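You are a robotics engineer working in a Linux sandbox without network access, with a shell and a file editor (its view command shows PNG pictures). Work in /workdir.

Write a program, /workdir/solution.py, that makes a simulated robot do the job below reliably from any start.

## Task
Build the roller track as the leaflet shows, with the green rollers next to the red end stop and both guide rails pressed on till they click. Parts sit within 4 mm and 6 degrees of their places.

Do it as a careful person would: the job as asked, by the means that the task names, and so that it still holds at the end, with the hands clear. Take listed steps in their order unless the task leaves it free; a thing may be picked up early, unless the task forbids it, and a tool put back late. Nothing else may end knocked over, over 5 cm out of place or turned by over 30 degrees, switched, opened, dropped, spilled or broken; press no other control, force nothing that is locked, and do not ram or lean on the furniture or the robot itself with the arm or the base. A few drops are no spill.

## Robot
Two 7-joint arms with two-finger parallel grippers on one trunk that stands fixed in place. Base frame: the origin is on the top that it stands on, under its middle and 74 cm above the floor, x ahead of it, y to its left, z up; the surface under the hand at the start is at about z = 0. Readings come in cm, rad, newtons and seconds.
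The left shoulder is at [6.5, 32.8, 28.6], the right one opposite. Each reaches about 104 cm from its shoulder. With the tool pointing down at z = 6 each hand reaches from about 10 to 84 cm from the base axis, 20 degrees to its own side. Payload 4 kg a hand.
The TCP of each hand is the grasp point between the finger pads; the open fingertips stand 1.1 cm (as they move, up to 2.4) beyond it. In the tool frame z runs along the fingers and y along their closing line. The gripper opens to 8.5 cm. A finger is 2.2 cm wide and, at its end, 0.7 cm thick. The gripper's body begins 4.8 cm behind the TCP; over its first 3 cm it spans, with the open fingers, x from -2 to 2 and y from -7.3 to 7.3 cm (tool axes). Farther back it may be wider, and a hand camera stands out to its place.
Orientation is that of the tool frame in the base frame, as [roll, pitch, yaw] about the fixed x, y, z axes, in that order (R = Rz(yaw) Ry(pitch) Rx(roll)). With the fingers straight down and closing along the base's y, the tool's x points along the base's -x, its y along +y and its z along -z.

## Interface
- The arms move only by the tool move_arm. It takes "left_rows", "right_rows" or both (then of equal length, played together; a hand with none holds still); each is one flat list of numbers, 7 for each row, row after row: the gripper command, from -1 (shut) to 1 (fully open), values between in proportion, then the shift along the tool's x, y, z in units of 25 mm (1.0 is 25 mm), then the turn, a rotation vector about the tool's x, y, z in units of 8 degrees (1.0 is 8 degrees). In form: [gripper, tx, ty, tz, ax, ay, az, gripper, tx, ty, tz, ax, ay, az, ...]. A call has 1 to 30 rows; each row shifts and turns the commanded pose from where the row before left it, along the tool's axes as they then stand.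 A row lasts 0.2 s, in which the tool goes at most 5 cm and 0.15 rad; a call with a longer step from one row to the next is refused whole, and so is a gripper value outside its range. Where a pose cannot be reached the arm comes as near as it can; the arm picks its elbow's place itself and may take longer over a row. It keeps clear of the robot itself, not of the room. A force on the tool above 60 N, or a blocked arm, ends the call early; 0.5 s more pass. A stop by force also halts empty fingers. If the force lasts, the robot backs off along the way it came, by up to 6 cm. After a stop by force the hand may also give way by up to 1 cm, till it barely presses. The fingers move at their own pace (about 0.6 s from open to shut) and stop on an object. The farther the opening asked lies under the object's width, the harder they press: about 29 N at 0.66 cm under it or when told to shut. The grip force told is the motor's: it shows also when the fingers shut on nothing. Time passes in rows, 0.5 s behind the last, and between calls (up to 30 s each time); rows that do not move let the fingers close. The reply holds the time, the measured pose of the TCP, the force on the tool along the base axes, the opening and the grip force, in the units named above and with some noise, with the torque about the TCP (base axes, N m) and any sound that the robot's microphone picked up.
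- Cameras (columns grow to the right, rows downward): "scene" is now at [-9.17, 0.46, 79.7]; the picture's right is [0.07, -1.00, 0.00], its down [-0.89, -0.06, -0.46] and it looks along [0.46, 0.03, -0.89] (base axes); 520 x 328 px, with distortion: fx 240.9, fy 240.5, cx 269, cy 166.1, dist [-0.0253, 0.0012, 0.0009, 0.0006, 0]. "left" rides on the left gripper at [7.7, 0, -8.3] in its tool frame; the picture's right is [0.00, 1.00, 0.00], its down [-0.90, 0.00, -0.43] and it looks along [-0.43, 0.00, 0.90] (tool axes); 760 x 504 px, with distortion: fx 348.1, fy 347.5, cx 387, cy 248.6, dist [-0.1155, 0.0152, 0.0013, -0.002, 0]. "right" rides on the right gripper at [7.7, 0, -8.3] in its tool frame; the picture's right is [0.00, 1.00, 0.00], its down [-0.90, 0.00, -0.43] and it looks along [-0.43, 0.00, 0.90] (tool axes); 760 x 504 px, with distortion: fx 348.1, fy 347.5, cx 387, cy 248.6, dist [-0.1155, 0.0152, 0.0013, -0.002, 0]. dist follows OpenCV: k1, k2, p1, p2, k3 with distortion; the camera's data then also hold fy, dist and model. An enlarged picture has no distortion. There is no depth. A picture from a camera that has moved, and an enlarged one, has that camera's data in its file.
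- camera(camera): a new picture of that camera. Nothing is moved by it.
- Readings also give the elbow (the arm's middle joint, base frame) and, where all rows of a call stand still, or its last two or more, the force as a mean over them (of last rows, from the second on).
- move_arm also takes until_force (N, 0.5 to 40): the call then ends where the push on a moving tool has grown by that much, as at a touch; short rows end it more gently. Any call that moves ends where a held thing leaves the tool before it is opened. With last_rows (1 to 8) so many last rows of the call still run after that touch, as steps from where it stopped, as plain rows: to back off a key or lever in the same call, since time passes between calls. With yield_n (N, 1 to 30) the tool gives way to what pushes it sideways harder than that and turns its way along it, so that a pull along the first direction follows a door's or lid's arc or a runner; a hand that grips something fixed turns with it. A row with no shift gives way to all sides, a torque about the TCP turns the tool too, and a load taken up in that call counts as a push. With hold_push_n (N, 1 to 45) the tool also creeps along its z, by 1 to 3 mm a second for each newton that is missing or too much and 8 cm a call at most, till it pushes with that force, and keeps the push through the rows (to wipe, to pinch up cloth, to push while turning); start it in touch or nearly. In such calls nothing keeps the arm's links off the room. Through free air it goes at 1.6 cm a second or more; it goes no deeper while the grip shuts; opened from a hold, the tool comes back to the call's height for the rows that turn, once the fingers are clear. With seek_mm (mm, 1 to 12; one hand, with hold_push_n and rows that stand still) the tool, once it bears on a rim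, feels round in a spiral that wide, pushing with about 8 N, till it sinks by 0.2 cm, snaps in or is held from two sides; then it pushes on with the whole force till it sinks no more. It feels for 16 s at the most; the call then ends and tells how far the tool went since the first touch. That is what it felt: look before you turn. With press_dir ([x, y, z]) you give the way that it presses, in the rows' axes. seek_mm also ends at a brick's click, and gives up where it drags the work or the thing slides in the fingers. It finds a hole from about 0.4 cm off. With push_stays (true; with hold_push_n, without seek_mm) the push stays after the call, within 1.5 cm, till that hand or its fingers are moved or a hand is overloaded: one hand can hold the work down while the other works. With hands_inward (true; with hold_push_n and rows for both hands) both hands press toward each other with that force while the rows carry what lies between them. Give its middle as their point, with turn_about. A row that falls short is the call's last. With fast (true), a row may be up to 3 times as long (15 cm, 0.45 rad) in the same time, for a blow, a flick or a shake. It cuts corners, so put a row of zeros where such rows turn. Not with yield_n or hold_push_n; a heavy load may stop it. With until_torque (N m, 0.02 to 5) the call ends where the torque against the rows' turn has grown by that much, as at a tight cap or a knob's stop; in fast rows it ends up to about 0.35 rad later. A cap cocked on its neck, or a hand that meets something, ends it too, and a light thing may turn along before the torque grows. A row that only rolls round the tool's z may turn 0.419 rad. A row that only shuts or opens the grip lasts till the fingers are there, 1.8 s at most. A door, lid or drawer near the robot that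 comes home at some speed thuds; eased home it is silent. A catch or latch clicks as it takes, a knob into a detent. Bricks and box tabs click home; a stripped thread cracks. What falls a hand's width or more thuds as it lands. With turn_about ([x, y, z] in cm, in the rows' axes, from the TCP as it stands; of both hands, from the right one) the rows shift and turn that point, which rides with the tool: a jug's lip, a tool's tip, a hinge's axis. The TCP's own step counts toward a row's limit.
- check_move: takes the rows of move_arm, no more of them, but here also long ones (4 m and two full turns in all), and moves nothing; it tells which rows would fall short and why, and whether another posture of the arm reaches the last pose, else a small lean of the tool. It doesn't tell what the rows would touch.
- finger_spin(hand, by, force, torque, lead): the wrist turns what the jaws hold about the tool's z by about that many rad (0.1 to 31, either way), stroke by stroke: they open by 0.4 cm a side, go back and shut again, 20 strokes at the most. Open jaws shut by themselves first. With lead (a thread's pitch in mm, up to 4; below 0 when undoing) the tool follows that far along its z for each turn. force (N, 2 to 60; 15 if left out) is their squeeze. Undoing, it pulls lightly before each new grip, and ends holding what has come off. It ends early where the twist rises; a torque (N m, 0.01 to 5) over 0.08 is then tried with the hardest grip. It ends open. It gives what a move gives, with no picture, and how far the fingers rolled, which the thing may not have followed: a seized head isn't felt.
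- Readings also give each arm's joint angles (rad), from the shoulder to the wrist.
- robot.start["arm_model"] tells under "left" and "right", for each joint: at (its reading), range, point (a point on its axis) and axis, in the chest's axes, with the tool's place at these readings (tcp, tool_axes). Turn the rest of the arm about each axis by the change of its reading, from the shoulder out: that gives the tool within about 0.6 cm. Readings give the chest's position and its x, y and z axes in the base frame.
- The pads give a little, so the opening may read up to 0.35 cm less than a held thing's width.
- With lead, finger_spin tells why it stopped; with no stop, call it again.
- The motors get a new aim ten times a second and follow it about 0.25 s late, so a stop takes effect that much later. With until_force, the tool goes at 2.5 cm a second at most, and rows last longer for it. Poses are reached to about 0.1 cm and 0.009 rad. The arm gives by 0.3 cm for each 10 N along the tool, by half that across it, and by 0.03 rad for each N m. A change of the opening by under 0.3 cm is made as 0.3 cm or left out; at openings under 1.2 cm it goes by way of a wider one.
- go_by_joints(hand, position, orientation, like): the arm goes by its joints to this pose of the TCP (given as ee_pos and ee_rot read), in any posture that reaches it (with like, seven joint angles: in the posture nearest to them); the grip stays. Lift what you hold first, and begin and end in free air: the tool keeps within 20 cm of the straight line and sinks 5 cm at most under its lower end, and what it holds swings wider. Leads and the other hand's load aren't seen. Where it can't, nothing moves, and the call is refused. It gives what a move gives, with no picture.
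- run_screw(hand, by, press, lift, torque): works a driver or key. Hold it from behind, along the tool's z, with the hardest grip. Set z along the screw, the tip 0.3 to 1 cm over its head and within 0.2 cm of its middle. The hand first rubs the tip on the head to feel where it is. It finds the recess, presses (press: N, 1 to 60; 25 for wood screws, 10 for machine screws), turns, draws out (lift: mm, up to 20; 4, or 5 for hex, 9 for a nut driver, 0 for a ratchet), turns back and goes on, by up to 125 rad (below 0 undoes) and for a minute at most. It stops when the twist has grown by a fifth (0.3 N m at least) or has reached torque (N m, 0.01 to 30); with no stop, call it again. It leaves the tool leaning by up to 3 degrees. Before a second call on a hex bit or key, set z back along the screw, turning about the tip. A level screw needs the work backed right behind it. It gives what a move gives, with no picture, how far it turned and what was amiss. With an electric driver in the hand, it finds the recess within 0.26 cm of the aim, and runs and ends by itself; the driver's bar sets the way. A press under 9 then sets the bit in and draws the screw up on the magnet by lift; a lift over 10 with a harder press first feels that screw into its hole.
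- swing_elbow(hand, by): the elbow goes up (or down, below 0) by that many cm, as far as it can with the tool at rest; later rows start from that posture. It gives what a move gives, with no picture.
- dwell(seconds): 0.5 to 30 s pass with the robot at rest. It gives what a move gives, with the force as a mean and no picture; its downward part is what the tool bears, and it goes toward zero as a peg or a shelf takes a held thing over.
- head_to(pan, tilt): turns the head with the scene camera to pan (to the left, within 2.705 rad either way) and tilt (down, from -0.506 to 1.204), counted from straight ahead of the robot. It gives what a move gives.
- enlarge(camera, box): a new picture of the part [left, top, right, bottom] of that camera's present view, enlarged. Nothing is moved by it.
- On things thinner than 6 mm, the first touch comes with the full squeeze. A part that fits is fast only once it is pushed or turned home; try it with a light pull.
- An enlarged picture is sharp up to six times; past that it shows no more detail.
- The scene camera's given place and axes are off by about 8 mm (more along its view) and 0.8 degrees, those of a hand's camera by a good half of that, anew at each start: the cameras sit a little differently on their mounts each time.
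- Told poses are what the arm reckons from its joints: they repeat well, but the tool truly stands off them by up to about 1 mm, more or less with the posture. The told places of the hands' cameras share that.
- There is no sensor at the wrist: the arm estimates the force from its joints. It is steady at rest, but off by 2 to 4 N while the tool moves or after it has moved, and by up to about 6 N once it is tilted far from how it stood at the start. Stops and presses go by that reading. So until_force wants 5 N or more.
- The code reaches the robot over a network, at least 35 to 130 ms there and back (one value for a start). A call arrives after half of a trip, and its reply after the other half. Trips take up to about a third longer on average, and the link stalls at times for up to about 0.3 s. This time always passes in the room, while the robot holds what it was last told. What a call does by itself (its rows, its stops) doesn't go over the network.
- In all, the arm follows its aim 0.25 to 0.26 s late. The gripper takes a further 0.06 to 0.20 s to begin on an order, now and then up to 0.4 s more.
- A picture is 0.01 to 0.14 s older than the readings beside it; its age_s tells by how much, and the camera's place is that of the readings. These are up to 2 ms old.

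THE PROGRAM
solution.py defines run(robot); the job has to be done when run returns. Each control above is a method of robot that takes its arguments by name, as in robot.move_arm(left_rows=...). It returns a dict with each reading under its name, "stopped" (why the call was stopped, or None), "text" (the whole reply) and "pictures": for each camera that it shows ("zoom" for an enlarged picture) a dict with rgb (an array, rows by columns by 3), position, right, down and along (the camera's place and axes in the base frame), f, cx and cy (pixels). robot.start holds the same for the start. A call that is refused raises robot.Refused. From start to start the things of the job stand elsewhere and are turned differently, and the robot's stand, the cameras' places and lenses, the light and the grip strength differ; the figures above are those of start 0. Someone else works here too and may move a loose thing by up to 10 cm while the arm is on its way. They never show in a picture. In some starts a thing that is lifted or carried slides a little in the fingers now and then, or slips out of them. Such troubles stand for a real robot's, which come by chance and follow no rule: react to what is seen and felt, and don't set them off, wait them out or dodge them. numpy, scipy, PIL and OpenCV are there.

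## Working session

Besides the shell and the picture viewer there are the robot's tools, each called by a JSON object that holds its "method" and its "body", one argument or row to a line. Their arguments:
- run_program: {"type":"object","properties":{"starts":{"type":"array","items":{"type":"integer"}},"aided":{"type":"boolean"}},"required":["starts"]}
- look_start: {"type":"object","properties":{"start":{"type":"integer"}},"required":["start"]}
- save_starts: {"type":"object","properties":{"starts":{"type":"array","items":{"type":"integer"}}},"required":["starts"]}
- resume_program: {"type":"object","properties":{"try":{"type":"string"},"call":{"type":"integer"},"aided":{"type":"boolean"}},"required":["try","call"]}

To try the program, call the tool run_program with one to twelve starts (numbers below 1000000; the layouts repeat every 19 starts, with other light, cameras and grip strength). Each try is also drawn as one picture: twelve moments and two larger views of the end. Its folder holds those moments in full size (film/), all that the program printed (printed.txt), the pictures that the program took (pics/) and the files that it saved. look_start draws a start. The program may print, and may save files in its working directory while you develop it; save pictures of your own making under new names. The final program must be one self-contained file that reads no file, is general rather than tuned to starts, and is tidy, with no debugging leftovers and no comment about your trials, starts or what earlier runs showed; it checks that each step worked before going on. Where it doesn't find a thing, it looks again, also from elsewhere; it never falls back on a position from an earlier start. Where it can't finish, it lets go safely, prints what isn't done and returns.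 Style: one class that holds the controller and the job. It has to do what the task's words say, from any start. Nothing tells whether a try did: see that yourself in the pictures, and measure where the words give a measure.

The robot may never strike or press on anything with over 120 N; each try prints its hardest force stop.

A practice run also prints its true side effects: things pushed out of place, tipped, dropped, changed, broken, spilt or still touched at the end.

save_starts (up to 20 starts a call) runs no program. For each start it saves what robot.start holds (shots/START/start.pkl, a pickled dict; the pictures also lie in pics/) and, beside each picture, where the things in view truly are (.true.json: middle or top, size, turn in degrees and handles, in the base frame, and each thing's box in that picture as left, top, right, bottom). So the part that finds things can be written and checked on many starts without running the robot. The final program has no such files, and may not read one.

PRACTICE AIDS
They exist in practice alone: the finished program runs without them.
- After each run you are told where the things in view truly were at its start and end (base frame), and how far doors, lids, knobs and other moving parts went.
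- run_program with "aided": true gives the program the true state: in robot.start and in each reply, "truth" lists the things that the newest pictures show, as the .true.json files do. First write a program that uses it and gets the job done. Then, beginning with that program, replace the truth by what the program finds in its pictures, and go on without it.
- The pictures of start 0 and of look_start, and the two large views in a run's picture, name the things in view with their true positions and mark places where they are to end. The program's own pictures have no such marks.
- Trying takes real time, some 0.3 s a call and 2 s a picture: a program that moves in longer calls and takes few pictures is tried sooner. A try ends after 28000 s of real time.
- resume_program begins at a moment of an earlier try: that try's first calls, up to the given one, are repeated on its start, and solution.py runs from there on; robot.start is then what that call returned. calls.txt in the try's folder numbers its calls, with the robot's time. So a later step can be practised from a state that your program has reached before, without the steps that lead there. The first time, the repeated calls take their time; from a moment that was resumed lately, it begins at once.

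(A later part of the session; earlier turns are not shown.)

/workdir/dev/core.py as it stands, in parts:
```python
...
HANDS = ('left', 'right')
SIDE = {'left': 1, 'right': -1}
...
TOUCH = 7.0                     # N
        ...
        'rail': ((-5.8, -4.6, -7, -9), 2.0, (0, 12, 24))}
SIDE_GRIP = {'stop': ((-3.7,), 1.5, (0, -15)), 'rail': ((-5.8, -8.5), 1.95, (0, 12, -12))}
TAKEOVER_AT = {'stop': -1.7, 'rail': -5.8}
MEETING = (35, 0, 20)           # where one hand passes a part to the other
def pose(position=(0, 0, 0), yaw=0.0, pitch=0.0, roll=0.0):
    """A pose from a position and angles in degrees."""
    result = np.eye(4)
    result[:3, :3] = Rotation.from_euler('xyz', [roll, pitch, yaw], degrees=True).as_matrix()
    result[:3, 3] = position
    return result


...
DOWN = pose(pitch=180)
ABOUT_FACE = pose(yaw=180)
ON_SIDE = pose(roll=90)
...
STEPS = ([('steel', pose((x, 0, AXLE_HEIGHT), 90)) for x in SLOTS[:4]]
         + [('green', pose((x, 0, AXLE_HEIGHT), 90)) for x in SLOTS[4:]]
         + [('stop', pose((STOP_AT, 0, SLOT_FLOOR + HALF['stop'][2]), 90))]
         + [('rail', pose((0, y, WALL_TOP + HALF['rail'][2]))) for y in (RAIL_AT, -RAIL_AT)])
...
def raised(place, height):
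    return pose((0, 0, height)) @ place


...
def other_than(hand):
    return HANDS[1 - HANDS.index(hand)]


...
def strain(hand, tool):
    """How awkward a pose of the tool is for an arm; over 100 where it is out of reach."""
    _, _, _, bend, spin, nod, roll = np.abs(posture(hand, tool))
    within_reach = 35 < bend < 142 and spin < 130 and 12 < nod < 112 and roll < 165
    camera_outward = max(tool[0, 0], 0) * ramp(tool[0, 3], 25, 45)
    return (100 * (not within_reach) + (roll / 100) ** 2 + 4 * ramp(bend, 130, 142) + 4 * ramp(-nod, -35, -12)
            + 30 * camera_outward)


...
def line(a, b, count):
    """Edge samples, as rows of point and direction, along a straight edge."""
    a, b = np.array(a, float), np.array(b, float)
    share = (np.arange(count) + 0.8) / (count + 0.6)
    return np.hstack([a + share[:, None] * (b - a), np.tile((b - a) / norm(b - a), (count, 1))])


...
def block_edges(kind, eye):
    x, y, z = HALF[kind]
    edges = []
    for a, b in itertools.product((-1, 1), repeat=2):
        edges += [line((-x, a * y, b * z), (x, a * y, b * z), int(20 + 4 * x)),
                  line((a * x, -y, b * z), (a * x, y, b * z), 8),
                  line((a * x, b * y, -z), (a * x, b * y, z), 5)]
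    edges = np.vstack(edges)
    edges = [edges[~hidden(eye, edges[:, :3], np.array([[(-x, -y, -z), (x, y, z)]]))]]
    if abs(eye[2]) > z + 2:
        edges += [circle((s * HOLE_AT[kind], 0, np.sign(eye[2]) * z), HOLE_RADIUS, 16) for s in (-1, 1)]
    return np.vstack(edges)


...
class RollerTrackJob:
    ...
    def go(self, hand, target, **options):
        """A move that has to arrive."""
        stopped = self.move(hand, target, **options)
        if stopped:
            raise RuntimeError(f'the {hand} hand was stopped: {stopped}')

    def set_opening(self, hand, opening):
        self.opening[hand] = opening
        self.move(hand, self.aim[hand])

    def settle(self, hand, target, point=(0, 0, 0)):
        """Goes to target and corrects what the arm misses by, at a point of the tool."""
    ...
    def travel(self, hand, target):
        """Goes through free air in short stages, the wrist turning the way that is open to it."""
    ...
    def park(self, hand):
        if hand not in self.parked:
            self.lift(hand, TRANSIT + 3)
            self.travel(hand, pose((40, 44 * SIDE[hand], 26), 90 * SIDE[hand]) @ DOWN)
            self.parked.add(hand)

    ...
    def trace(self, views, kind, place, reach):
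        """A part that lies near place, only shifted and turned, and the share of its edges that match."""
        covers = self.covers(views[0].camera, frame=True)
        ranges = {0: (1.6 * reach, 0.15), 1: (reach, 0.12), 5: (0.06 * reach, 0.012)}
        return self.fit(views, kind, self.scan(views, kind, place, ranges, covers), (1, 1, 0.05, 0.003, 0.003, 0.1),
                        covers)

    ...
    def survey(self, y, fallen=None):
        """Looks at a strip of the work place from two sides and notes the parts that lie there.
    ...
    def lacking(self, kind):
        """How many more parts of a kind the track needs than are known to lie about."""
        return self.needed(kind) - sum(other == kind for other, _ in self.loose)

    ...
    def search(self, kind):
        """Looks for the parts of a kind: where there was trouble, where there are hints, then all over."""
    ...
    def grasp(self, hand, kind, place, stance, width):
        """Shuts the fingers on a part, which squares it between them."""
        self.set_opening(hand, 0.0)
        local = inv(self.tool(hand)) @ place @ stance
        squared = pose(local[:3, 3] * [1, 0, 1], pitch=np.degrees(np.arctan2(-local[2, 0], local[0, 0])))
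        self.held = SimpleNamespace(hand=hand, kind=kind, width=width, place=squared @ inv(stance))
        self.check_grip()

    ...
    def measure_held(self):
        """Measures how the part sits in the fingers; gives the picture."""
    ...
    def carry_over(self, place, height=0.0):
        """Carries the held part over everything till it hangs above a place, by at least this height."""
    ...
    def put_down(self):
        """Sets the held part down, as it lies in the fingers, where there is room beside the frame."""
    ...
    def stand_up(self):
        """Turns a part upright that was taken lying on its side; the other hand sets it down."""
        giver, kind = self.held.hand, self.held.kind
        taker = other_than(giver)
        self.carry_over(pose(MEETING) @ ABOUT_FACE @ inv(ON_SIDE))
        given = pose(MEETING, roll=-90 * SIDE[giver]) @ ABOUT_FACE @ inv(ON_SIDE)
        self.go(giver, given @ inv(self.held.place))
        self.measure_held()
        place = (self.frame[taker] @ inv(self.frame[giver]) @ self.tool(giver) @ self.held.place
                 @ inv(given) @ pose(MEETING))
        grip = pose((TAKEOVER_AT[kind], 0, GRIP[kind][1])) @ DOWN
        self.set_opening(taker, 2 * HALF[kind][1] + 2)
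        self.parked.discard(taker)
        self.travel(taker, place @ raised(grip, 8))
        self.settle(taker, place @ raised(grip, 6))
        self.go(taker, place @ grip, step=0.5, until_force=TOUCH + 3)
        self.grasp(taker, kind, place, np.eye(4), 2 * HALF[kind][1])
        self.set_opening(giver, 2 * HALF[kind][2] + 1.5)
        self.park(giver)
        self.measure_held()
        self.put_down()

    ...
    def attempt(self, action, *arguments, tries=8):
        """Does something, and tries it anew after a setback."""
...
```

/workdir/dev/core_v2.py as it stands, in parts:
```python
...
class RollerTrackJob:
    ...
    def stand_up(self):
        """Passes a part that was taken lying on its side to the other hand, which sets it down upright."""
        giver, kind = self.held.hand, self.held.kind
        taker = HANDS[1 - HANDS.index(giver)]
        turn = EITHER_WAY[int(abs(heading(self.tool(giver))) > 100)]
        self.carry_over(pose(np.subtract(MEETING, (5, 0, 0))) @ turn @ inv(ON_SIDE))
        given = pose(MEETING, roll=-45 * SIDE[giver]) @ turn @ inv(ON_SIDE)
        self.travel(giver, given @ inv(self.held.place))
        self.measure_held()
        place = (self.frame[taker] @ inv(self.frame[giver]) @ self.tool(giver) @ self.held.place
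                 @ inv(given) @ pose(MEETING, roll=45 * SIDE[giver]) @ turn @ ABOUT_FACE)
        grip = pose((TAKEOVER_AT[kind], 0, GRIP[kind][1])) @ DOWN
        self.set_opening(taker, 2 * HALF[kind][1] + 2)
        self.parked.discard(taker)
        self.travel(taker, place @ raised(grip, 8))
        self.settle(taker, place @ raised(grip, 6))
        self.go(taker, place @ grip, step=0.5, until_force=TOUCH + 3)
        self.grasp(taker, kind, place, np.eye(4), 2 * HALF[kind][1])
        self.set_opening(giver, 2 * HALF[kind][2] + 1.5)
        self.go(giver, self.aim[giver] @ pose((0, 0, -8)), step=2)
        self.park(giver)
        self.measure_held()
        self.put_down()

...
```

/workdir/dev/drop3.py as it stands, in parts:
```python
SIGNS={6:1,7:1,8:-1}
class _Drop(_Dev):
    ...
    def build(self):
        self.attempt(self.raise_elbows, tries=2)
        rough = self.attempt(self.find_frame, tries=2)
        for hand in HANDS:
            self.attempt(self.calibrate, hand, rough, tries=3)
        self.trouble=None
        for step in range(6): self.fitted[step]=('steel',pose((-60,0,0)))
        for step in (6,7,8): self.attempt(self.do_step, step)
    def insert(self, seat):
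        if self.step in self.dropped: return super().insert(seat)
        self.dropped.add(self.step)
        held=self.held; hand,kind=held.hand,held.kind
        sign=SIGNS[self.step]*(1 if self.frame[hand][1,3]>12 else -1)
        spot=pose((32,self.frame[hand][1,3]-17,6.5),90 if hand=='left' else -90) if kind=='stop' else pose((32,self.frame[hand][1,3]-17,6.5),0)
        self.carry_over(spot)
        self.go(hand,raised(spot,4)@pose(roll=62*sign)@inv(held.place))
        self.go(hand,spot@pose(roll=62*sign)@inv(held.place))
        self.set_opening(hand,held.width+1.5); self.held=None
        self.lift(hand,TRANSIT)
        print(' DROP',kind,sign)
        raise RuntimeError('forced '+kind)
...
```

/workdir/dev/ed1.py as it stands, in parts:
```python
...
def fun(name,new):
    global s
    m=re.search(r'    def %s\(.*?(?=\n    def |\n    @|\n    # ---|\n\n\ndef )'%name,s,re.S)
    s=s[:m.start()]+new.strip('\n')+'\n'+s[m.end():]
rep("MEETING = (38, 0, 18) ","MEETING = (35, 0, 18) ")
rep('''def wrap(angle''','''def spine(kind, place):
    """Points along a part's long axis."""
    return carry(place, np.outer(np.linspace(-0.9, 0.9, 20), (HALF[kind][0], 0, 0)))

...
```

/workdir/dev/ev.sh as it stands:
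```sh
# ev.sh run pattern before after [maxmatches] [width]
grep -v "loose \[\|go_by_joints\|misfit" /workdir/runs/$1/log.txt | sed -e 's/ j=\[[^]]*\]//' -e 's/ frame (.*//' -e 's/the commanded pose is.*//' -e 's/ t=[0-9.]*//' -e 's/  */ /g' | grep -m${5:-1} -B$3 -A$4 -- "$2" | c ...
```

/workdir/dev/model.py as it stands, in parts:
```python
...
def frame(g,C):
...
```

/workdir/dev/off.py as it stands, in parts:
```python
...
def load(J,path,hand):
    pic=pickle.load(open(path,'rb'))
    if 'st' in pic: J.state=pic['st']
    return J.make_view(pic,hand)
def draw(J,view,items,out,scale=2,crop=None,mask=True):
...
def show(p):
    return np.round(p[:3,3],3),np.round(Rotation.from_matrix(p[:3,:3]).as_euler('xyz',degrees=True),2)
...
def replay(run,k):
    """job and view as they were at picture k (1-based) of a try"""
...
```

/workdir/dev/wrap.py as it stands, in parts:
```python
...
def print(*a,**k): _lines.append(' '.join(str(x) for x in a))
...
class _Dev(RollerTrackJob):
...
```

```bash
cd /workdir/dev; cat > edlib.py <<'E'
import re
class Ed:
    def __init__(s,f='/workdir/dev/core.py'): s.f=f; s.s=open(f).read()
    def rep(s,a,b,n=1):
        assert s.s.count(a)==n,(s.s.count(a),a)
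        s.s=s.s.replace(a,b)
    def fun(s,name,new):
        m=re.search(r'    def %s\(.*?(?=\n    def |\n    @|\n    # ---|\n\ndef )'%name,s.s,re.S)
        s.s=s.s[:m.start()]+(new.strip('\n')+'\n' if new.strip() else '')+s.s[m.end()+(0 if new.strip() else 1):]
    def save(s): open(s.f,'w').write(s.s)
E
cat > ed2.py <<'E'
from edlib import *
e=Ed()
e.fun('unroll','''
    def unroll(self, hand, shift=(0, 0, 0)):
        """Turns a hand that is rolled to point sideways till it points down, and shifts it meanwhile."""
        tool = self.aim[hand]
        if abs(tool[2, 1]) > 0.5:
            self.go(hand, pose(shift) @ tool @ pose(roll=np.degrees(np.arctan2(tool[2, 1], -tool[2, 2]))))
''')
e.rep('''        self.park(giver)
''','''        self.go(giver, self.aim[giver] @ pose((0, 0, -8)), step=2)
        self.unroll(giver, (0, 16 * SIDE[giver], 4))
        self.park(giver)
''')
e.rep("12 < nod < 112","12 < nod < 102")
e.save()
e=Ed('/workdir/dev/drop3.py')
i=e.s.index("        sign=SIGNS"); j=e.s.index("        self.set_opening(hand,held.width+1.5)")
e.s=e.s[:i]+'''        sign=SIDE[hand]
        spot=pose((33,self.frame[hand][1,3]-17,9),180)
        self.carry_over(spot)
        self.go(hand,raised(spot,4)@pose(roll=84*sign)@inv(held.place))
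        self.go(hand,spot@pose(roll=84*sign)@inv(held.place))
'''+e.s[j:]
e.rep("held.width+1.5","held.width+3")
e.rep("for step in (6,7,8): self.attempt","self.fitted[6]=('stop',pose((-60,0,0)))\n        for step in (7,8): self.attempt")
e.save()
E
python3 ed2.py; cd ..; cat dev/core.py dev/wrap.py dev/drop3.py > solution.py; python3 -m py_compile solution.py
```

```text
(no output)
```

{"method": "run_program", "body": {
  "starts": [0,8],
  "aided": true
}}

```text
start 0: the program ran to its end; ended at 303 s after 149 calls; force stops 0; side effects: none; picture: runs/023_start0/film.png
truly, at the start (base frame, cm): steel roller middle [32.5, 35.0, 2.6], turned 0.0 degrees; steel roller middle [44.5, 35.0, 2.6], turned 0.0 degrees; steel roller middle [32.5, -29.5, 2.6], turned 0.0 degrees; steel roller middle [44.5, -29.5, 2.6], turned 0.0 degrees; green brake roller middle [38.5, 35.0, 2.6], turned 0.0 degrees; green brake roller middle [38.5, -29.5, 2.6], turned 0.0 degrees; end stop middle [26.5, 35.0, 3.7], turned 0.0 degrees; guide rail middle [33.5, -14.5, 2.3], turned 0.0 degrees; guide rail middle [33.5, -18.9, 2.3], turned 0.0 degrees; track frame middle [32.5, 15.0, 4.1], turned 0.0 degrees; leaflet middle [59.9, 8.0, 13.3], turned -90.0 degrees; brown work board middle [32.5, 5.0, 0.9], turned -90.0 degrees
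truly, at the end (base frame, cm): steel roller middle [32.5, 35.0, 2.6], turned 0.0 degrees; steel roller middle [44.5, 35.0, 2.6], turned 0.0 degrees; steel roller middle [32.5, -29.5, 2.6], turned 0.0 degrees; steel roller middle [44.5, -29.5, 2.6], turned 0.0 degrees; green brake roller middle [38.5, 35.0, 2.6], turned 0.0 degrees; green brake roller middle [38.5, -29.5, 2.6], turned 0.0 degrees; end stop middle [26.5, 35.0, 3.7], turned 0.0 degrees; guide rail middle [32.5, 21.9, 6.7], turned 180.0 degrees; guide rail middle [32.5, 8.1, 6.7], turned 180.0 degrees; orange t-shirt middle [60.2, -33.3, 4.0], its own corners (two of the hem, then the upper outer ends) [[55.8, -34.0, 0.6], [60.3, -34.0, 0.5], [65.8, -40.9, 0.5], [58.6, -22.3, 0.5]], the middle of its top edge [64.8, -31.6, 0.6], 19% lying open; white clothes tub middle [60.3, -32.5, 3.8], turned -89.0 degrees; bundle of card pads middle [60.6, 57.0, 1.4], turned -87.0 degrees; track frame middle [32.5, 15.0, 4.1], turned 0.0 degrees; leaflet middle [59.9, 8.0, 13.3], turned -90.0 degrees
Setback: forced rail
Setback: forced rail
The roller track is built.
calls 149 pics 37 t 303.4 cpu 51 maxelb 35.48

start 8: the program ran to its end; ended at 387 s after 200 calls; force stops 0; side effects: none; picture: runs/023_start8/film.png
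truly, at the start (base frame, cm): steel roller middle [32.5, 30.0, 2.6], turned 0.0 degrees; steel roller middle [44.5, 30.0, 2.6], turned 0.0 degrees; steel roller middle [32.5, -34.5, 2.6], turned 0.0 degrees; steel roller middle [44.5, -34.5, 2.6], turned 0.0 degrees; green brake roller middle [38.5, 30.0, 2.6], turned 0.0 degrees; green brake roller middle [38.5, -34.5, 2.6], turned 0.0 degrees; end stop middle [26.5, 30.0, 3.7], turned 0.0 degrees; guide rail middle [33.5, -19.5, 2.3], turned 0.0 degrees; guide rail middle [33.5, -23.9, 2.3], turned 0.0 degrees; leaflet middle [59.9, 3.0, 13.3], turned -90.0 degrees; brown work board middle [32.5, 0.0, 0.9], turned -90.0 degrees; track frame middle [32.5, 10.0, 4.1], turned 0.0 degrees; bundle of card pads middle [60.6, 52.0, 1.4], turned -87.0 degrees; orange t-shirt middle [59.7, -39.8, 4.0], its own corners (two of the hem, then the upper outer ends) [[55.3, -40.4, 0.6], [59.8, -40.5, 0.5], [65.2, -47.5, 0.5], [58.4, -28.7, 0.5]], the middle of its top edge [64.4, -38.2, 0.6], 19% lying open; white clothes tub middle [59.9, -39.0, 3.8], turned -90.0 degrees
truly, at the end (base frame, cm): steel roller middle [32.5, 30.0, 2.6], turned 0.0 degrees; steel roller middle [44.5, 30.0, 2.6], turned 0.0 degrees; steel roller middle [32.5, -34.5, 2.6], turned 0.0 degrees; steel roller middle [44.5, -34.5, 2.6], turned 0.0 degrees; green brake roller middle [38.5, 30.0, 2.6], turned 0.0 degrees; green brake roller middle [38.5, -34.5, 2.6], turned 0.0 degrees; end stop middle [26.5, 30.0, 3.7], turned 0.0 degrees; guide rail middle [32.5, 17.0, 6.7], turned 180.0 degrees; guide rail middle [32.5, 3.2, 6.7], turned 180.0 degrees; orange t-shirt middle [59.7, -39.8, 4.0], its own corners (two of the hem, then the upper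 outer ends) [[55.3, -40.4, 0.6], [59.8, -40.5, 0.5], [65.2, -47.5, 0.5], [58.4, -28.7, 0.5]], the middle of its top edge [64.4, -38.2, 0.6], 19% lying open; white clothes tub middle [59.9, -39.0, 3.8], turned -90.0 degrees; bundle of card pads middle [60.6, 52.0, 1.4], turned -87.0 degrees; track frame middle [32.5, 10.1, 4.1], turned 0.0 degrees
Setback: forced rail
Setback: the right hand was stopped: stopped in row 2 (right hand): the held thing left the tool; the commande
Setback: the guide rail is not in the fingers
Setback: forced rail
Setback: the guide rail is not where it was
The roller track is built.
calls 200 pics 45 t 387.0 cpu 69 maxelb 57.12
```

```bash
cd /workdir; grep -h "leant" runs/023_start*/log.txt | cut -c1-250; grep -o '"name": "white clothes tub"[^}]*' shots/0/pics/*scene*.true.json | cut -c1-200; for s in 0 8; do echo == $s; sh dev/ev.sh 023_start$s "forced rail" 0 400 1 130 | grep "TRUTH guide\|take\|Setback\|snap\|STEP\|NO$\|loose"; done
```

```text
== 0
Setback: forced rail
STEP 7 rail t 142.2
 TRUTH guide rail (34.3, -1.3, 2.3) 177.0 0 (1.2, 3.4)
 take right rail (34.33 -1.28 2.30 | -0.3 -0.0 -2.4) grip (-5.80 0.00 2.00 | 0.0 -0.0 0.0) open 2.8 cost -2.6 
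 TRUTH guide rail (34.3, -1.4, 9.9) 178.0 0 (8.8, 11.0)
 TRUTH guide rail (32.5, 21.9, 10.0) 180.0 0 (8.9, 11.1)
 TRUTH guide rail (32.5, 21.9, 8.7) 180.0 1 (7.4, 9.9)
 TRUTH guide rail (32.5, 21.9, 6.8) 180.0 0 (5.7, 7.9)
 [91] move_arm right (32.55 21.92 10.19 | 0.1 0.0 -0.0) F[-5.6, -11.5, 26.1] o=0.0 g=18.8 heard: snap
STEP 8 rail t 202.7
 take right rail (33.44 -18.92 2.33 | -0.0 -0.1 0.1) grip (-5.80 0.00 2.00 | 0.0 12.0 0.0) open 2.8 cost 1.2 
 TRUTH guide rail (33.5, -18.9, 10.8) 0 0 (9.7, 12.0)
Setback: forced rail
STEP 8 rail t 238.4
 TRUTH guide rail (34.6, -1.9, 2.3) 175.0 0 (1.2, 3.4)
 take right rail (34.59 -1.89 2.30 | -0.3 0.0 -4.6) grip (-5.80 0.00 2.00 | 0.0 -0.0 0.0) open 2.8 cost -2.6 
 TRUTH guide rail (34.6, -1.9, 10.9) 175.0 0 (9.8, 12.0)
 TRUTH guide rail (32.5, 8.1, 11.0) -180.0 0 (9.8, 12.2)
 TRUTH guide rail (32.5, 8.1, 8.7) -180.0 0 (7.5, 9.8)
 TRUTH guide rail (32.5, 8.1, 6.8) 180.0 0 (5.7, 8.0)
 [142] move_arm right (32.56 8.07 10.20 | 0.1 0.0 0.1) F[-5.0, -9.4, 30.5] o=0.0 g=19.2 heard: snap
== 8
Setback: forced rail
STEP 7 rail t 143.4
 TRUTH guide rail (34.4, -6.7, 2.3) 176.0 0 (1.2, 3.4)
 take right rail (34.36 -6.72 2.27 | -0.3 -0.0 -4.3) grip (-5.80 0.00 2.00 | 0.0 -0.0 0.0) open 2.8 cost -2.6 
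Setback: the right hand was stopped: stopped in row 2 (right hand): the held thing left the tool; 
Setback: the guide rail is not in the fingers
STEP 7 rail t 185.3
 TRUTH guide rail (34.1, -6.6, 2.3) 175.0 0 (1.2, 3.4)
 take right rail (34.09 -6.63 2.27 | -0.1 0.0 -5.2) grip (-5.80 0.00 2.00 | 0.0 -0.0 0.0) open 2.8 cost -2.7 
 TRUTH guide rail (34.0, -6.7, 10.0) 175.0 0 (8.9, 11.1)
 TRUTH guide rail (32.4, 16.9, 9.9) 180.0 0 (8.7, 11.1)
 TRUTH guide rail (32.5, 16.8, 8.7) 180.0 0 (7.5, 9.9)
 TRUTH guide rail (32.5, 16.8, 6.8) 180.0 0 (5.7, 8.0)
 [113] move_arm right (32.49 16.93 10.22 | 0.3 -0.1 0.0) F[-3.3, -7.6, 27.1] o=0.0 g=19.9 heard: snap
STEP 8 rail t 238.4
 take left rail (33.47 -23.95 2.20 | -0.1 0.1 -0.1) grip (-5.80 0.00 2.00 | 0.0 -0.0 0.0) open 2.8 cost -2.7 
 TRUTH guide rail (33.5, -24.0, 10.9) 0 0 (9.8, 12.1)
Setback: forced rail
STEP 8 rail t 281.4
 TRUTH guide rail (34.1, -9.8, 2.3) -178.0 0 (1.2, 3.4)
 take right rail (34.13 -9.75 2.27 | -0.2 -0.1 2.4) grip (-5.80 0.00 2.00 | 0.0 -0.0 0.0) open 2.8 cost -2.7 
 TRUTH guide rail (31.5, -1.8, 2.3) 176.0 0 (1.2, 3.4)
 rail (33.66 -9.07 2.29 | -0.2 -0.1 1.6) share 0.10 col 0.00 NO
Setback: the guide rail is not where it was
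STEP 8 rail t 328.6
 take right rail (31.44 -1.77 2.27 | 0.0 -0.1 -4.4) grip (-5.80 0.00 2.00 | 0.0 -0.0 0.0) open 2.8 cost -2.8 
 TRUTH guide rail (31.5, -1.9, 10.6) 176.0 3 (8.9, 12.4)
 TRUTH guide rail (32.5, 3.1, 10.9) 180.0 0 (9.7, 12.1)
 TRUTH guide rail (32.5, 3.2, 8.6) 180.0 0 (7.4, 9.8)
 TRUTH guide rail (32.5, 3.2, 6.8) 180.0 0 (5.7, 7.9)
 [193] move_arm right (32.41 3.25 10.21 | 0.1 -0.1 0.0) F[-4.1, -9.0, 31.4] o=0.0 g=20.0 heard: snap
```

```bash
cd /workdir; grep -rh -A8 "clothes tub" shots/0/pics/*.true.json | tr -d ' \n' | cut -c1-300; echo; python3 - <<'E'
import pickle,glob
for r in ('023_start0','022_start0','016_start0'):
    L=pickle.load(open(f'runs/{r}/log.pkl','rb'))
    print(r,[(l['n'],t.get('centre')) for l in L for t in (l.get('truth') or []) if 'tub' in t['name']][:12])
E
cat > dev/drop3.py <<'E'

class _Drop(_Dev):
    step=None; dropped=set()
    def do_step(self,step):
        self.step=step; return super().do_step(step)
    def build(self):
        self.attempt(self.raise_elbows, tries=2)
        rough = self.attempt(self.find_frame, tries=2)
        for hand in HANDS:
            self.attempt(self.calibrate, hand, rough, tries=3)
        self.trouble=None
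        for step in range(7): self.fitted[step]=(STEPS[step][0],pose((-60,0,0)))
        for step in (7,8): self.attempt(self.do_step, step)
    def insert(self, seat):
        if self.step in self.dropped: return super().insert(seat)
        self.dropped.add(self.step)
        giver,kind=self.held.hand,self.held.kind; taker=other_than(giver)
        self.carry_over(pose(MEETING) @ ABOUT_FACE)
        given = pose(MEETING, roll=-90 * SIDE[giver]) @ ABOUT_FACE
        self.go(giver, given @ inv(self.held.place))
        self.measure_held()
        place = (self.frame[taker] @ inv(self.frame[giver]) @ self.tool(giver) @ self.held.place @ inv(given) @ pose(MEETING))
        grip = pose((-5.8, 0, 1.95)) @ DOWN
        self.set_opening(taker, 4.2); self.parked.discard(taker)
        self.travel(taker, place @ raised(grip, 8)); self.settle(taker, place @ raised(grip, 6))
        self.go(taker, place @ grip, step=0.5, until_force=TOUCH + 3)
        self.grasp(taker, kind, place@inv(ON_SIDE), ON_SIDE, 2.2)
        self.set_opening(giver, 3)
        self.go(giver, self.aim[giver] @ pose((0, 0, -8)), step=2)
        self.unroll(giver, (0, 16 * SIDE[giver], 4)); self.park(giver)
        self.measure_held(); self.put_down()
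        if self.step==8: self.loose=[l for l in self.loose if l[0]!='rail']
        else: self.loose=[l for l in self.loose if l[0]!='rail' or abs(l[1][2,2])<0.5]; self.lacking=lambda k:0 if self.step==7 else _Dev.lacking(self,k)
        raise RuntimeError('forced '+kind)
_CLS=_Drop
E
cat dev/core.py dev/wrap.py dev/drop3.py > solution.py; python3 -m py_compile solution.py
```

```text
023_start0 [(10, [60.3, -32.5, 3.8]), (12, [60.3, -32.5, 3.8]), (14, [60.3, -32.5, 3.8]), (16, [60.3, -32.5, 3.8]), (18, [60.3, -32.5, 3.8]), (38, [60.3, -32.5, 3.8]), (41, [60.3, -32.5, 3.8]), (43, [60.3, -32.5, 3.8]), (47, [60.3, -32.5, 3.8]), (50, [60.3, -32.5, 3.8]), (53, [60.3, -32.5, 3.8]), (66, [60.3, -32.5, 3.8])]
022_start0 [(10, [60.3, -32.5, 3.8]), (12, [60.3, -32.5, 3.8]), (14, [60.3, -32.5, 3.8]), (16, [60.3, -32.5, 3.8]), (18, [60.3, -32.5, 3.8]), (38, [60.3, -32.5, 3.8]), (41, [60.3, -32.5, 3.8]), (43, [60.3, -32.5, 3.8]), (47, [60.3, -32.5, 3.8]), (49, [60.3, -32.5, 3.8]), (110, [60.3, -32.5, 3.8]), (113, [60.3, -32.5, 3.8])]
016_start0 [(10, [60.3, -32.5, 3.8]), (12, [60.3, -32.5, 3.8]), (14, [60.3, -32.5, 3.8]), (16, [60.3, -32.5, 3.8]), (18, [60.3, -32.5, 3.8]), (38, [60.3, -32.5, 3.8]), (40, [60.3, -32.5, 3.8]), (45, [60.3, -32.5, 3.8]), (48, [60.3, -32.5, 3.8]), (52, [60.3, -32.5, 3.8]), (55, [60.3, -32.5, 3.8]), (72, [60.3, -32.5, 3.8])]
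```

{"method": "run_program", "body": {
  "starts": [1,2],
  "aided": true
}}

```text
start 1: the program ran to its end; ended at 736 s after 236 calls; force stops 0; side effects: none; picture: runs/024_start1/film.png
truly, at the start (base frame, cm): steel roller middle [32.5, 35.0, 2.6], turned 0.0 degrees; steel roller middle [44.5, 35.0, 2.6], turned 0.0 degrees; steel roller middle [32.5, -29.5, 2.6], turned 0.0 degrees; steel roller middle [44.5, -29.5, 2.6], turned 0.0 degrees; green brake roller middle [38.5, 35.0, 2.6], turned 0.0 degrees; green brake roller middle [38.5, -29.5, 2.6], turned 0.0 degrees; end stop middle [26.5, 35.0, 3.7], turned 0.0 degrees; guide rail middle [31.4, -14.1, 2.3], turned -178.0 degrees; guide rail middle [33.5, -18.9, 2.3], turned 0.0 degrees; brown work board middle [32.5, 5.0, 0.9], turned -90.0 degrees; leaflet middle [59.9, 8.0, 13.3], turned -90.0 degrees; track frame middle [32.5, 15.0, 4.1], turned 0.0 degrees; bundle of card pads middle [60.6, 57.0, 1.4], turned -87.0 degrees
truly, at the end (base frame, cm): steel roller middle [32.5, 35.0, 2.6], turned 0.0 degrees; steel roller middle [44.5, 35.0, 2.6], turned 0.0 degrees; steel roller middle [32.5, -29.5, 2.6], turned 0.0 degrees; steel roller middle [44.5, -29.5, 2.6], turned 0.0 degrees; green brake roller middle [38.5, 35.0, 2.6], turned 0.0 degrees; green brake roller middle [38.5, -29.5, 2.6], turned 0.0 degrees; end stop middle [26.5, 35.0, 3.7], turned 0.0 degrees; guide rail middle [32.9, -3.0, 1.9], turned 0.0 degrees; guide rail middle [32.5, 21.9, 6.7], turned 0.0 degrees; orange t-shirt middle [59.7, -34.8, 4.0], its own corners (two of the hem, then the upper outer ends) [[55.3, -35.4, 0.6], [59.8, -35.5, 0.5], [65.2, -42.5, 0.5], [58.4, -23.7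, 0.5]], the middle of its top edge [64.4, -33.2, 0.6], 19% lying open; white clothes tub middle [59.9, -34.0, 3.8], turned -90.0 degrees; bundle of card pads middle [60.6, 57.0, 1.4], turned -87.0 degrees; track frame middle [32.5, 15.0, 4.1], turned 0.0 degrees; leaflet middle [59.9, 8.0, 13.3], turned -90.0 degrees
Setback: it is not clear how the guide rail sits in the fingers
Setback: the guide rail is not where it was
Setback: the guide rail is not where it was
Setback: the guide rail is not where it was
Setback: the guide rail is not where it was
Setback: the guide rail is not where it was
Setback: the guide rail is not where it was
Setback: the guide rail is not where it was
Setback: the guide rail is not where it was
Giving up: it has been tried too often
Not done: guide rail of step 9
calls 236 pics 61 t 736.0 cpu 1752 maxelb 35.71

start 2: the program ran to its end; ended at 596 s after 217 calls; force stops 0; side effects: none; picture: runs/024_start2/film.png
truly, at the start (base frame, cm): steel roller middle [32.5, 30.0, 2.6], turned 0.0 degrees; steel roller middle [44.5, 30.0, 2.6], turned 0.0 degrees; steel roller middle [32.5, -34.5, 2.6], turned 0.0 degrees; steel roller middle [44.5, -34.5, 2.6], turned 0.0 degrees; green brake roller middle [38.5, 30.0, 2.6], turned 0.0 degrees; green brake roller middle [38.5, -34.5, 2.6], turned 0.0 degrees; end stop middle [26.5, 30.0, 3.7], turned 0.0 degrees; guide rail middle [33.5, -19.5, 2.3], turned 0.0 degrees; guide rail middle [33.5, -23.9, 2.3], turned 0.0 degrees; leaflet middle [59.9, 3.0, 13.3], turned -90.0 degrees; track frame middle [32.5, 10.0, 4.1], turned 0.0 degrees; brown work board middle [32.5, 0.0, 0.9], turned -90.0 degrees; bundle of card pads middle [60.6, 52.0, 1.4], turned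 -87.0 degrees; orange t-shirt middle [60.0, -40.0, 4.0], its own corners (two of the hem, then the upper outer ends) [[55.6, -40.6, 0.6], [60.1, -40.8, 0.5], [65.5, -47.8, 0.5], [58.7, -29.0, 0.5]], the middle of its top edge [64.7, -38.5, 0.6], 19% lying open; white clothes tub middle [60.2, -39.3, 3.8], turned -90.0 degrees
truly, at the end (base frame, cm): steel roller middle [32.5, 30.0, 2.6], turned 0.0 degrees; steel roller middle [44.5, 30.0, 2.6], turned 0.0 degrees; steel roller middle [32.5, -34.5, 2.6], turned 0.0 degrees; steel roller middle [44.5, -34.5, 2.6], turned 0.0 degrees; green brake roller middle [38.5, 30.0, 2.6], turned 0.0 degrees; green brake roller middle [38.5, -34.5, 2.6], turned 0.0 degrees; end stop middle [26.5, 30.0, 3.7], turned 0.0 degrees; guide rail middle [32.6, -4.0, 1.9], turned -180.0 degrees; guide rail middle [32.5, 16.9, 6.7], turned 0.0 degrees; orange t-shirt middle [60.0, -40.0, 4.0], its own corners (two of the hem, then the upper outer ends) [[55.6, -40.6, 0.6], [60.1, -40.8, 0.5], [65.5, -47.8, 0.5], [58.7, -29.0, 0.5]], the middle of its top edge [64.7, -38.5, 0.6], 19% lying open; white clothes tub middle [60.2, -39.3, 3.8], turned -90.0 degrees; bundle of card pads middle [60.6, 52.0, 1.4], turned -87.0 degrees; track frame middle [32.5, 10.0, 4.1], turned 0.0 degrees
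Setback: it is not clear how the guide rail sits in the fingers
Setback: the guide rail is not where it was
Setback: the guide rail is not where it was
Setback: the guide rail is not where it was
Setback: the guide rail is not where it was
Setback: the guide rail is not where it was
Setback: the guide rail is not where it was
Setback: the guide rail is not where it was
Setback: the guide rail is not where it was
Giving up: it has been tried too often
Not done: guide rail of step 9
calls 217 pics 55 t 596.3 cpu 1369 maxelb 35.81
```

```bash
cd /workdir; sh dev/ev.sh 024_start1 "not clear how" 12 16 1 140; echo ...; sh dev/ev.sh 024_start1 "STEP 8" 0 26 1 140;  echo; sh dev/ev.sh 024_start2 "STEP 8" 0 14 1 140
```

```text
 rail (31.44 -14.04 2.41 | -0.2 0.2 2.7) share 0.92 col 0.98 ok
 [81] move_arm right (25.69 -14.35 4.37 | -0.4 12.3 2.7) F[-0.2, -0.6, 1.5] o=2.81 g=0.1
 [82] PIC 25 right (25.69 -14.35 4.37 | -0.4 12.3 2.7)
 rail (31.43 -14.05 2.35 | -0.2 0.1 2.7) share 0.83 col 0.97 ok
 TRUTH guide rail (31.4, -14.1, 9.9) -178.0 0 (8.7, 11.0)
 [85] PIC 26 right (25.68 -14.29 12.00 | -0.4 12.3 2.8)
 inhand (-5.65 0.03 2.20 | -0.1 12.5 -0.4) at (31.33 -14.02 9.81 | -0.4 -0.2 3.2) sh [0.73, 1.0, 1.0]
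 TRUTH guide rail (35.0, -0.1, 20.0) 0 90 (19.2, 20.8)
 [89] PIC 27 right (40.65 -2.21 19.98 | -89.9 -0.3 167.3)
 inhand (-5.73 -0.00 2.11 | -0.1 12.2 -0.7) at (34.94 -0.06 19.93 | -89.8 0.4 179.6) sh [1.0, 0.91, 0.86]
 [96] move_arm left (29.09 -0.03 21.75 | -0.1 -0.4 -1.1) F[2.0, 1.4, 0.5] o=4.15 g=0.0
 [103] PIC 28 left (29.07 -0.02 21.77 | -0.1 -0.4 -1.1)
Setback: it is not clear how the guide rail sits in the fingers
 [105] move_arm left (27.07 -3.06 3.59 | 0.2 -0.5 0.0) F[2.6, 0.9, 1.5] o=2.21 g=37.0 TOUCH
STEP 7 rail t 320.1
 take right rail (33.65 -18.82 2.39 | -0.1 -0.1 0.6) grip (-5.80 0.00 2.00 | 0.0 12.0 0.0) open 2.8 cost 1.3 
 [115] move_arm right (27.83 -18.85 11.88 | -0.2 12.0 0.5) F[0.9, 1.2, -0.2] o=3.0 g=0.0
 TRUTH guide rail (32.9, -3.0, 1.9) 0 90 (1.2, 2.6)
 [117] PIC 29 right (27.83 -18.85 11.88 | -0.2 12.0 0.5)
 rail (33.52 -18.83 2.41 | -0.1 -0.1 0.6) share 1.10 col 0.98 ok
 [119] move_arm right (27.64 -18.87 4.35 | -0.3 12.1 0.5) F[0.8, 0.4, -1.7] o=2.71 g=0.0
 [120] PIC 30 right (27.64 -18.87 4.35 | -0.3 12.1 0.5)
 rail (33.49 -18.84 2.36 | -0.1 -0.2 0.7) share 0.87 col 0.97 ok
 TRUTH guide rail (33.5, -18.9, 9.9) 0 0 (8.7, 11.0)
 [123] PIC 31 right (27.66 -18.88 12.00 | -0.2 12.1 0.5)
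 inhand (-5.77 0.03 2.19 | -0.1 12.5 -0.4) at (33.44 -18.82 9.84 | -0.1 -0.3 1.0) sh [0.77, 0.97, 0.97]
 TRUTH guide rail (32.4, 21.9, 9.9) 0 0 (8.8, 11.1)
 [127] PIC 32 right (26.57 21.89 12.04 | -0.1 12.2 0.7)
 inhand (-5.79 0.02 2.08 | -0.1 12.8 -0.6) at (32.37 22.00 10.02 | 0.0 -0.6 1.2) sh [0.97, 1.0, 1.0]
...
STEP 8 rail t 366.9
 take right rail (32.80 -3.05 1.76 | -89.8 -0.3 0.0) grip (-5.80 -1.95 0.00 | 90.0 0.0 -0.0) open 3.6 cost 27.3 SIDE
 [144] move_arm right (27.00 -3.11 11.21 | 0.1 -0.2 0.0) F[-0.7, 1.2, 0.8] o=0.0 g=28.5
 [146] PIC 36 right (27.00 -3.11 11.21 | 0.1 -0.2 0.0)
 rail (32.88 -2.96 1.84 | -89.8 -0.3 1.0) share 0.81 col 1.00 ok
 [148] move_arm right (27.07 -3.08 3.76 | 0.0 -0.2 1.0) F[-1.7, 1.3, 1.3] o=3.6 g=0.1
 [149] PIC 37 right (27.07 -3.08 3.76 | 0.0 -0.2 1.0)
 rail (32.91 -2.95 1.92 | -89.8 -0.2 1.0) share 0.46 col 1.00 NO
Setback: the guide rail is not where it was
STEP 8 rail t 380.1
 SURVEY (np.float64(-3.08),) {'fallen': 'rail'}
 [153] PIC 38 right (27.01 -6.06 20.96 | 0.1 0.2 -90.0)
 [155] PIC 39 right (38.95 -0.07 20.95 | -0.1 0.0 -90.0)
 rail (32.86 -2.97 2.27 | 89.8 -0.3 1.2) share 0.67 col 1.00 ok
 take right rail (32.86 -2.97 2.27 | -90.2 -0.3 1.2) grip (-5.80 -1.95 0.00 | 90.0 0.0 -0.0) open 3.6 cost 27.3 SIDE
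 [157] move_arm right (27.04 -3.06 11.67 | -0.2 -0.3 1.2) F[0.5, 0.4, -0.5] o=8.52 g=0.1
 [159] PIC 40 right (27.04 -3.07 11.66 | -0.2 -0.4 1.1)
 rail (32.95 -2.97 2.21 | -90.2 -0.4 1.0) share 0.74 col 1.00 ok
 [164] move_arm right (27.09 -3.06 4.17 | -0.2 -0.3 1.2) F[0.6, -1.2, -1.0] o=3.55 g=0.1
 [165] PIC 41 right (27.09 -3.06 4.17 | -0.2 -0.3 1.2)
 rail (32.90 -2.94 2.06 | -90.2 -0.5 1.1) share 0.46 col 1.00 NO
Setback: the guide rail is not where it was
STEP 8 rail t 434.6
 SURVEY (np.float64(-3.06),) {'fallen': 'rail'}
 [169] PIC 42 right (26.97 -6.04 20.96 | 0.1 0.0 -90.1)
 [171] PIC 43 right (39.03 -0.06 21.04 | 0.1 -0.1 -90.1)
 rail (32.82 -2.98 2.30 | 89.8 -0.5 1.2) share 0.66 col 1.00 ok

STEP 8 rail t 204.3
 take right rail (32.67 -4.07 1.75 | -89.9 -0.0 -0.0) grip (-5.80 -1.95 0.00 | 90.0 0.0 -0.0) open 3.6 cost 27.3 SIDE
 [114] move_arm right (26.90 -4.10 11.14 | -0.1 -0.1 0.1) F[1.5, -0.6, 0.8] o=3.0 g=0.2
 [116] PIC 26 right (26.90 -4.09 11.14 | -0.1 -0.1 0.1)
 rail (32.63 -4.04 1.83 | -89.9 -0.1 0.2) share 0.81 col 1.00 ok
 [118] move_arm right (26.81 -4.05 3.76 | -0.1 -0.1 -0.0) F[3.0, 1.0, 0.1] o=3.61 g=0.0
 [119] PIC 27 right (26.81 -4.05 3.76 | -0.1 -0.1 -0.0)
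 rail (32.77 -4.05 1.88 | -89.9 -0.0 0.1) share 0.10 col 1.00 NO
Setback: the guide rail is not where it was
STEP 8 rail t 223.2
 SURVEY (np.float64(-4.05),) {'fallen': 'rail'}
 [123] PIC 28 right (26.97 -7.05 20.97 | 0.2 0.0 -90.0)
 [125] PIC 29 right (39.00 -1.03 20.96 | 0.1 -0.1 -90.0)
 rail (32.65 -4.08 1.94 | 89.9 0.3 0.2) share 0.71 col 1.00 ok
 take right rail (32.65 -4.08 1.94 | -90.1 0.3 0.2) grip (-5.80 -1.95 0.00 | 90.0 0.0 -0.0) open 3.6 cost 27.2 SIDE
```

```bash
cd /workdir/dev; cat > t25.py <<'E'
from off import *
ims=[]
for run,k,pl in (('024_start1',37,pose((32.9,-2.97,1.9),1.0,0,-90)),('024_start2',27,pose((32.63,-4.04,1.9),0.1,0,-90)),('024_start1',28,None),('024_start1',38,pose((32.9,-2.97,1.9),1.0,0,-90))):
    J,v=replay(run,k)
    if pl is None: pl=v.tool@J.held.place
    draw(J,v,[('rail',pl)],'/tmp/a.png',scale=2,crop=(220,60,560,504))
    ims.append(cv2.imread('/tmp/a.png'))
cv2.imwrite('/tmp/m.png',np.hstack(ims[:3])); 
draw(J,v,[('rail',pl)],'/tmp/b.png',scale=2)
E
OMP_NUM_THREADS=1 python3 t25.py
```

```text
(no output)
```

View /tmp/m.png

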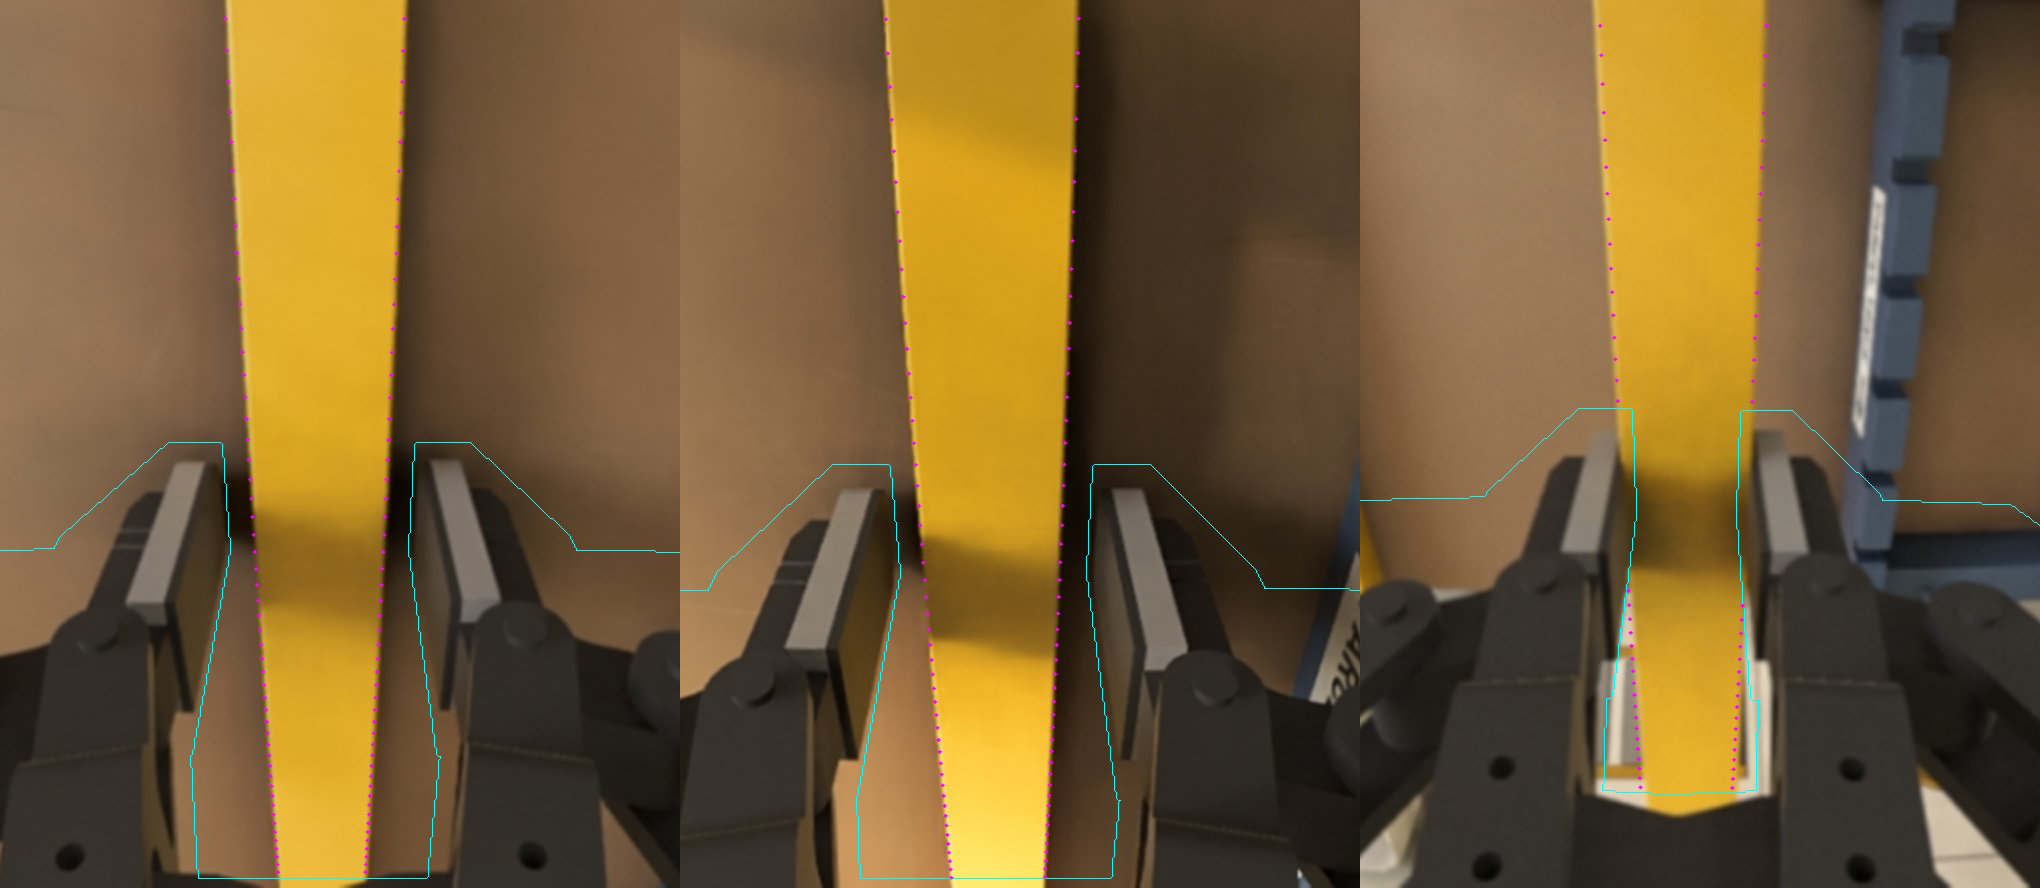

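```bash
cd /workdir/dev; cat > ed3.py <<'E'
from edlib import *
e=Ed()
e.rep("line((a * x, b * y, -z), (a * x, b * y, z), 5)]","line((a * x, b * y, -z), (a * x, b * y, z), 16 if abs(eye[1]) > abs(eye[2]) else 5)]")
e.rep("'rail': ((-5.8, -8.5), 1.95,","'rail': ((-7.3, -9), 1.95,")
e.save()
E
python3 ed3.py; cat > t26.py <<'E'
from off import *
for run,k,pl in (('024_start1',36,pose((32.9,-2.97,1.9),1.0,0,-90)),('024_start1',37,pose((32.9,-2.97,1.9),1.0,0,-90)),('024_start2',27,pose((32.63,-4.04,1.9),0.1,0,-90))):
    J,v=replay(run,k)
    p,s=J.trace([v],'rail',pl,0.5); print(show(p),s)
J,v=replay('024_start1',28); J.check_grip=lambda:None; J.look=lambda h:v
try: J.measure_held(); print(show(J.held.place))
except Exception as e: print(e)
for run,k in (('024_start1',38),('024_start2',28)):
    J,v=replay(run,k); J2,v2=replay(run,k+1)
    vs=[v,v2]; J.visit=lambda *a:None; J.set_opening=lambda *a:None; it=iter(vs); J.look=lambda h:next(it); J.loose=[]
    J.note=lambda h,k,p:(print(k,show(p)),J.loose.append((k,p)))
    t=time.time(); J.survey(-3,'rail'); print(time.time()-t)
E
OMP_NUM_THREADS=1 python3 t26.py
```

```text
(array([32.893, -2.963,  1.919]), array([-9.001e+01,  4.000e-02,  1.020e+00])) 1.0
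(array([32.919, -2.951,  1.921]), array([-9.e+01, -1.e-02,  1.e+00])) 1.0
(array([32.63 , -4.053,  1.901]), array([-9.0e+01, -1.0e-02,  1.1e-01])) 0.0
it is not clear how the guide rail sits in the fingers
rail (array([32.857, -3.017,  2.126]), array([89.85, -1.12,  1.44]))
213.351979970932
rail (array([32.627, -4.082,  1.921]), array([89.94,  0.09,  0.27]))
36.815263509750366
```

{"method": "run_program", "body": {
  "starts": [2],
  "aided": true
}}

```text
start 2: the program ran to its end; ended at 597 s after 215 calls; force stops 0; side effects: none; picture: runs/025_start2/film.png
truly, at the start (base frame, cm): steel roller middle [32.5, 30.0, 2.6], turned 0.0 degrees; steel roller middle [44.5, 30.0, 2.6], turned 0.0 degrees; steel roller middle [32.5, -34.5, 2.6], turned 0.0 degrees; steel roller middle [44.5, -34.5, 2.6], turned 0.0 degrees; green brake roller middle [38.5, 30.0, 2.6], turned 0.0 degrees; green brake roller middle [38.5, -34.5, 2.6], turned 0.0 degrees; end stop middle [26.5, 30.0, 3.7], turned 0.0 degrees; guide rail middle [33.5, -19.5, 2.3], turned 0.0 degrees; guide rail middle [33.5, -23.9, 2.3], turned 0.0 degrees; leaflet middle [59.9, 3.0, 13.3], turned -90.0 degrees; track frame middle [32.5, 10.0, 4.1], turned 0.0 degrees; brown work board middle [32.5, 0.0, 0.9], turned -90.0 degrees; bundle of card pads middle [60.6, 52.0, 1.4], turned -87.0 degrees; orange t-shirt middle [60.0, -40.0, 4.0], its own corners (two of the hem, then the upper outer ends) [[55.6, -40.6, 0.6], [60.1, -40.8, 0.5], [65.5, -47.8, 0.5], [58.7, -29.0, 0.5]], the middle of its top edge [64.7, -38.5, 0.6], 19% lying open; white clothes tub middle [60.2, -39.3, 3.8], turned -90.0 degrees
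truly, at the end (base frame, cm): steel roller middle [32.5, 30.0, 2.6], turned 0.0 degrees; steel roller middle [44.5, 30.0, 2.6], turned 0.0 degrees; steel roller middle [32.5, -34.5, 2.6], turned 0.0 degrees; steel roller middle [44.5, -34.5, 2.6], turned 0.0 degrees; green brake roller middle [38.5, 30.0, 2.6], turned 0.0 degrees; green brake roller middle [38.5, -34.5, 2.6], turned 0.0 degrees; end stop middle [26.5, 30.0, 3.7], turned 0.0 degrees; guide rail middle [32.7, -4.1, 1.9], turned 180.0 degrees; guide rail middle [32.5, 16.9, 6.7], turned 0.0 degrees; orange t-shirt middle [60.0, -40.0, 4.0], its own corners (two of the hem, then the upper outer ends) [[55.6, -40.6, 0.6], [60.1, -40.8, 0.5], [65.5, -47.8, 0.5], [58.7, -29.0, 0.5]], the middle of its top edge [64.7, -38.5, 0.6], 19% lying open; white clothes tub middle [60.2, -39.3, 3.8], turned -90.0 degrees; bundle of card pads middle [60.6, 52.0, 1.4], turned -87.0 degrees; track frame middle [32.5, 10.0, 4.1], turned 0.0 degrees
Setback: it is not clear how the guide rail sits in the fingers
Setback: the guide rail is not where it was
Setback: the guide rail is not where it was
Setback: the guide rail is not where it was
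Setback: the guide rail is not where it was
Setback: the guide rail is not where it was
Setback: the guide rail is not where it was
Setback: the guide rail is not where it was
Setback: the guide rail is not where it was
Giving up: it has been tried too often
Not done: guide rail of step 9
calls 215 pics 55 t 597.1 cpu 883 maxelb 35.7
```

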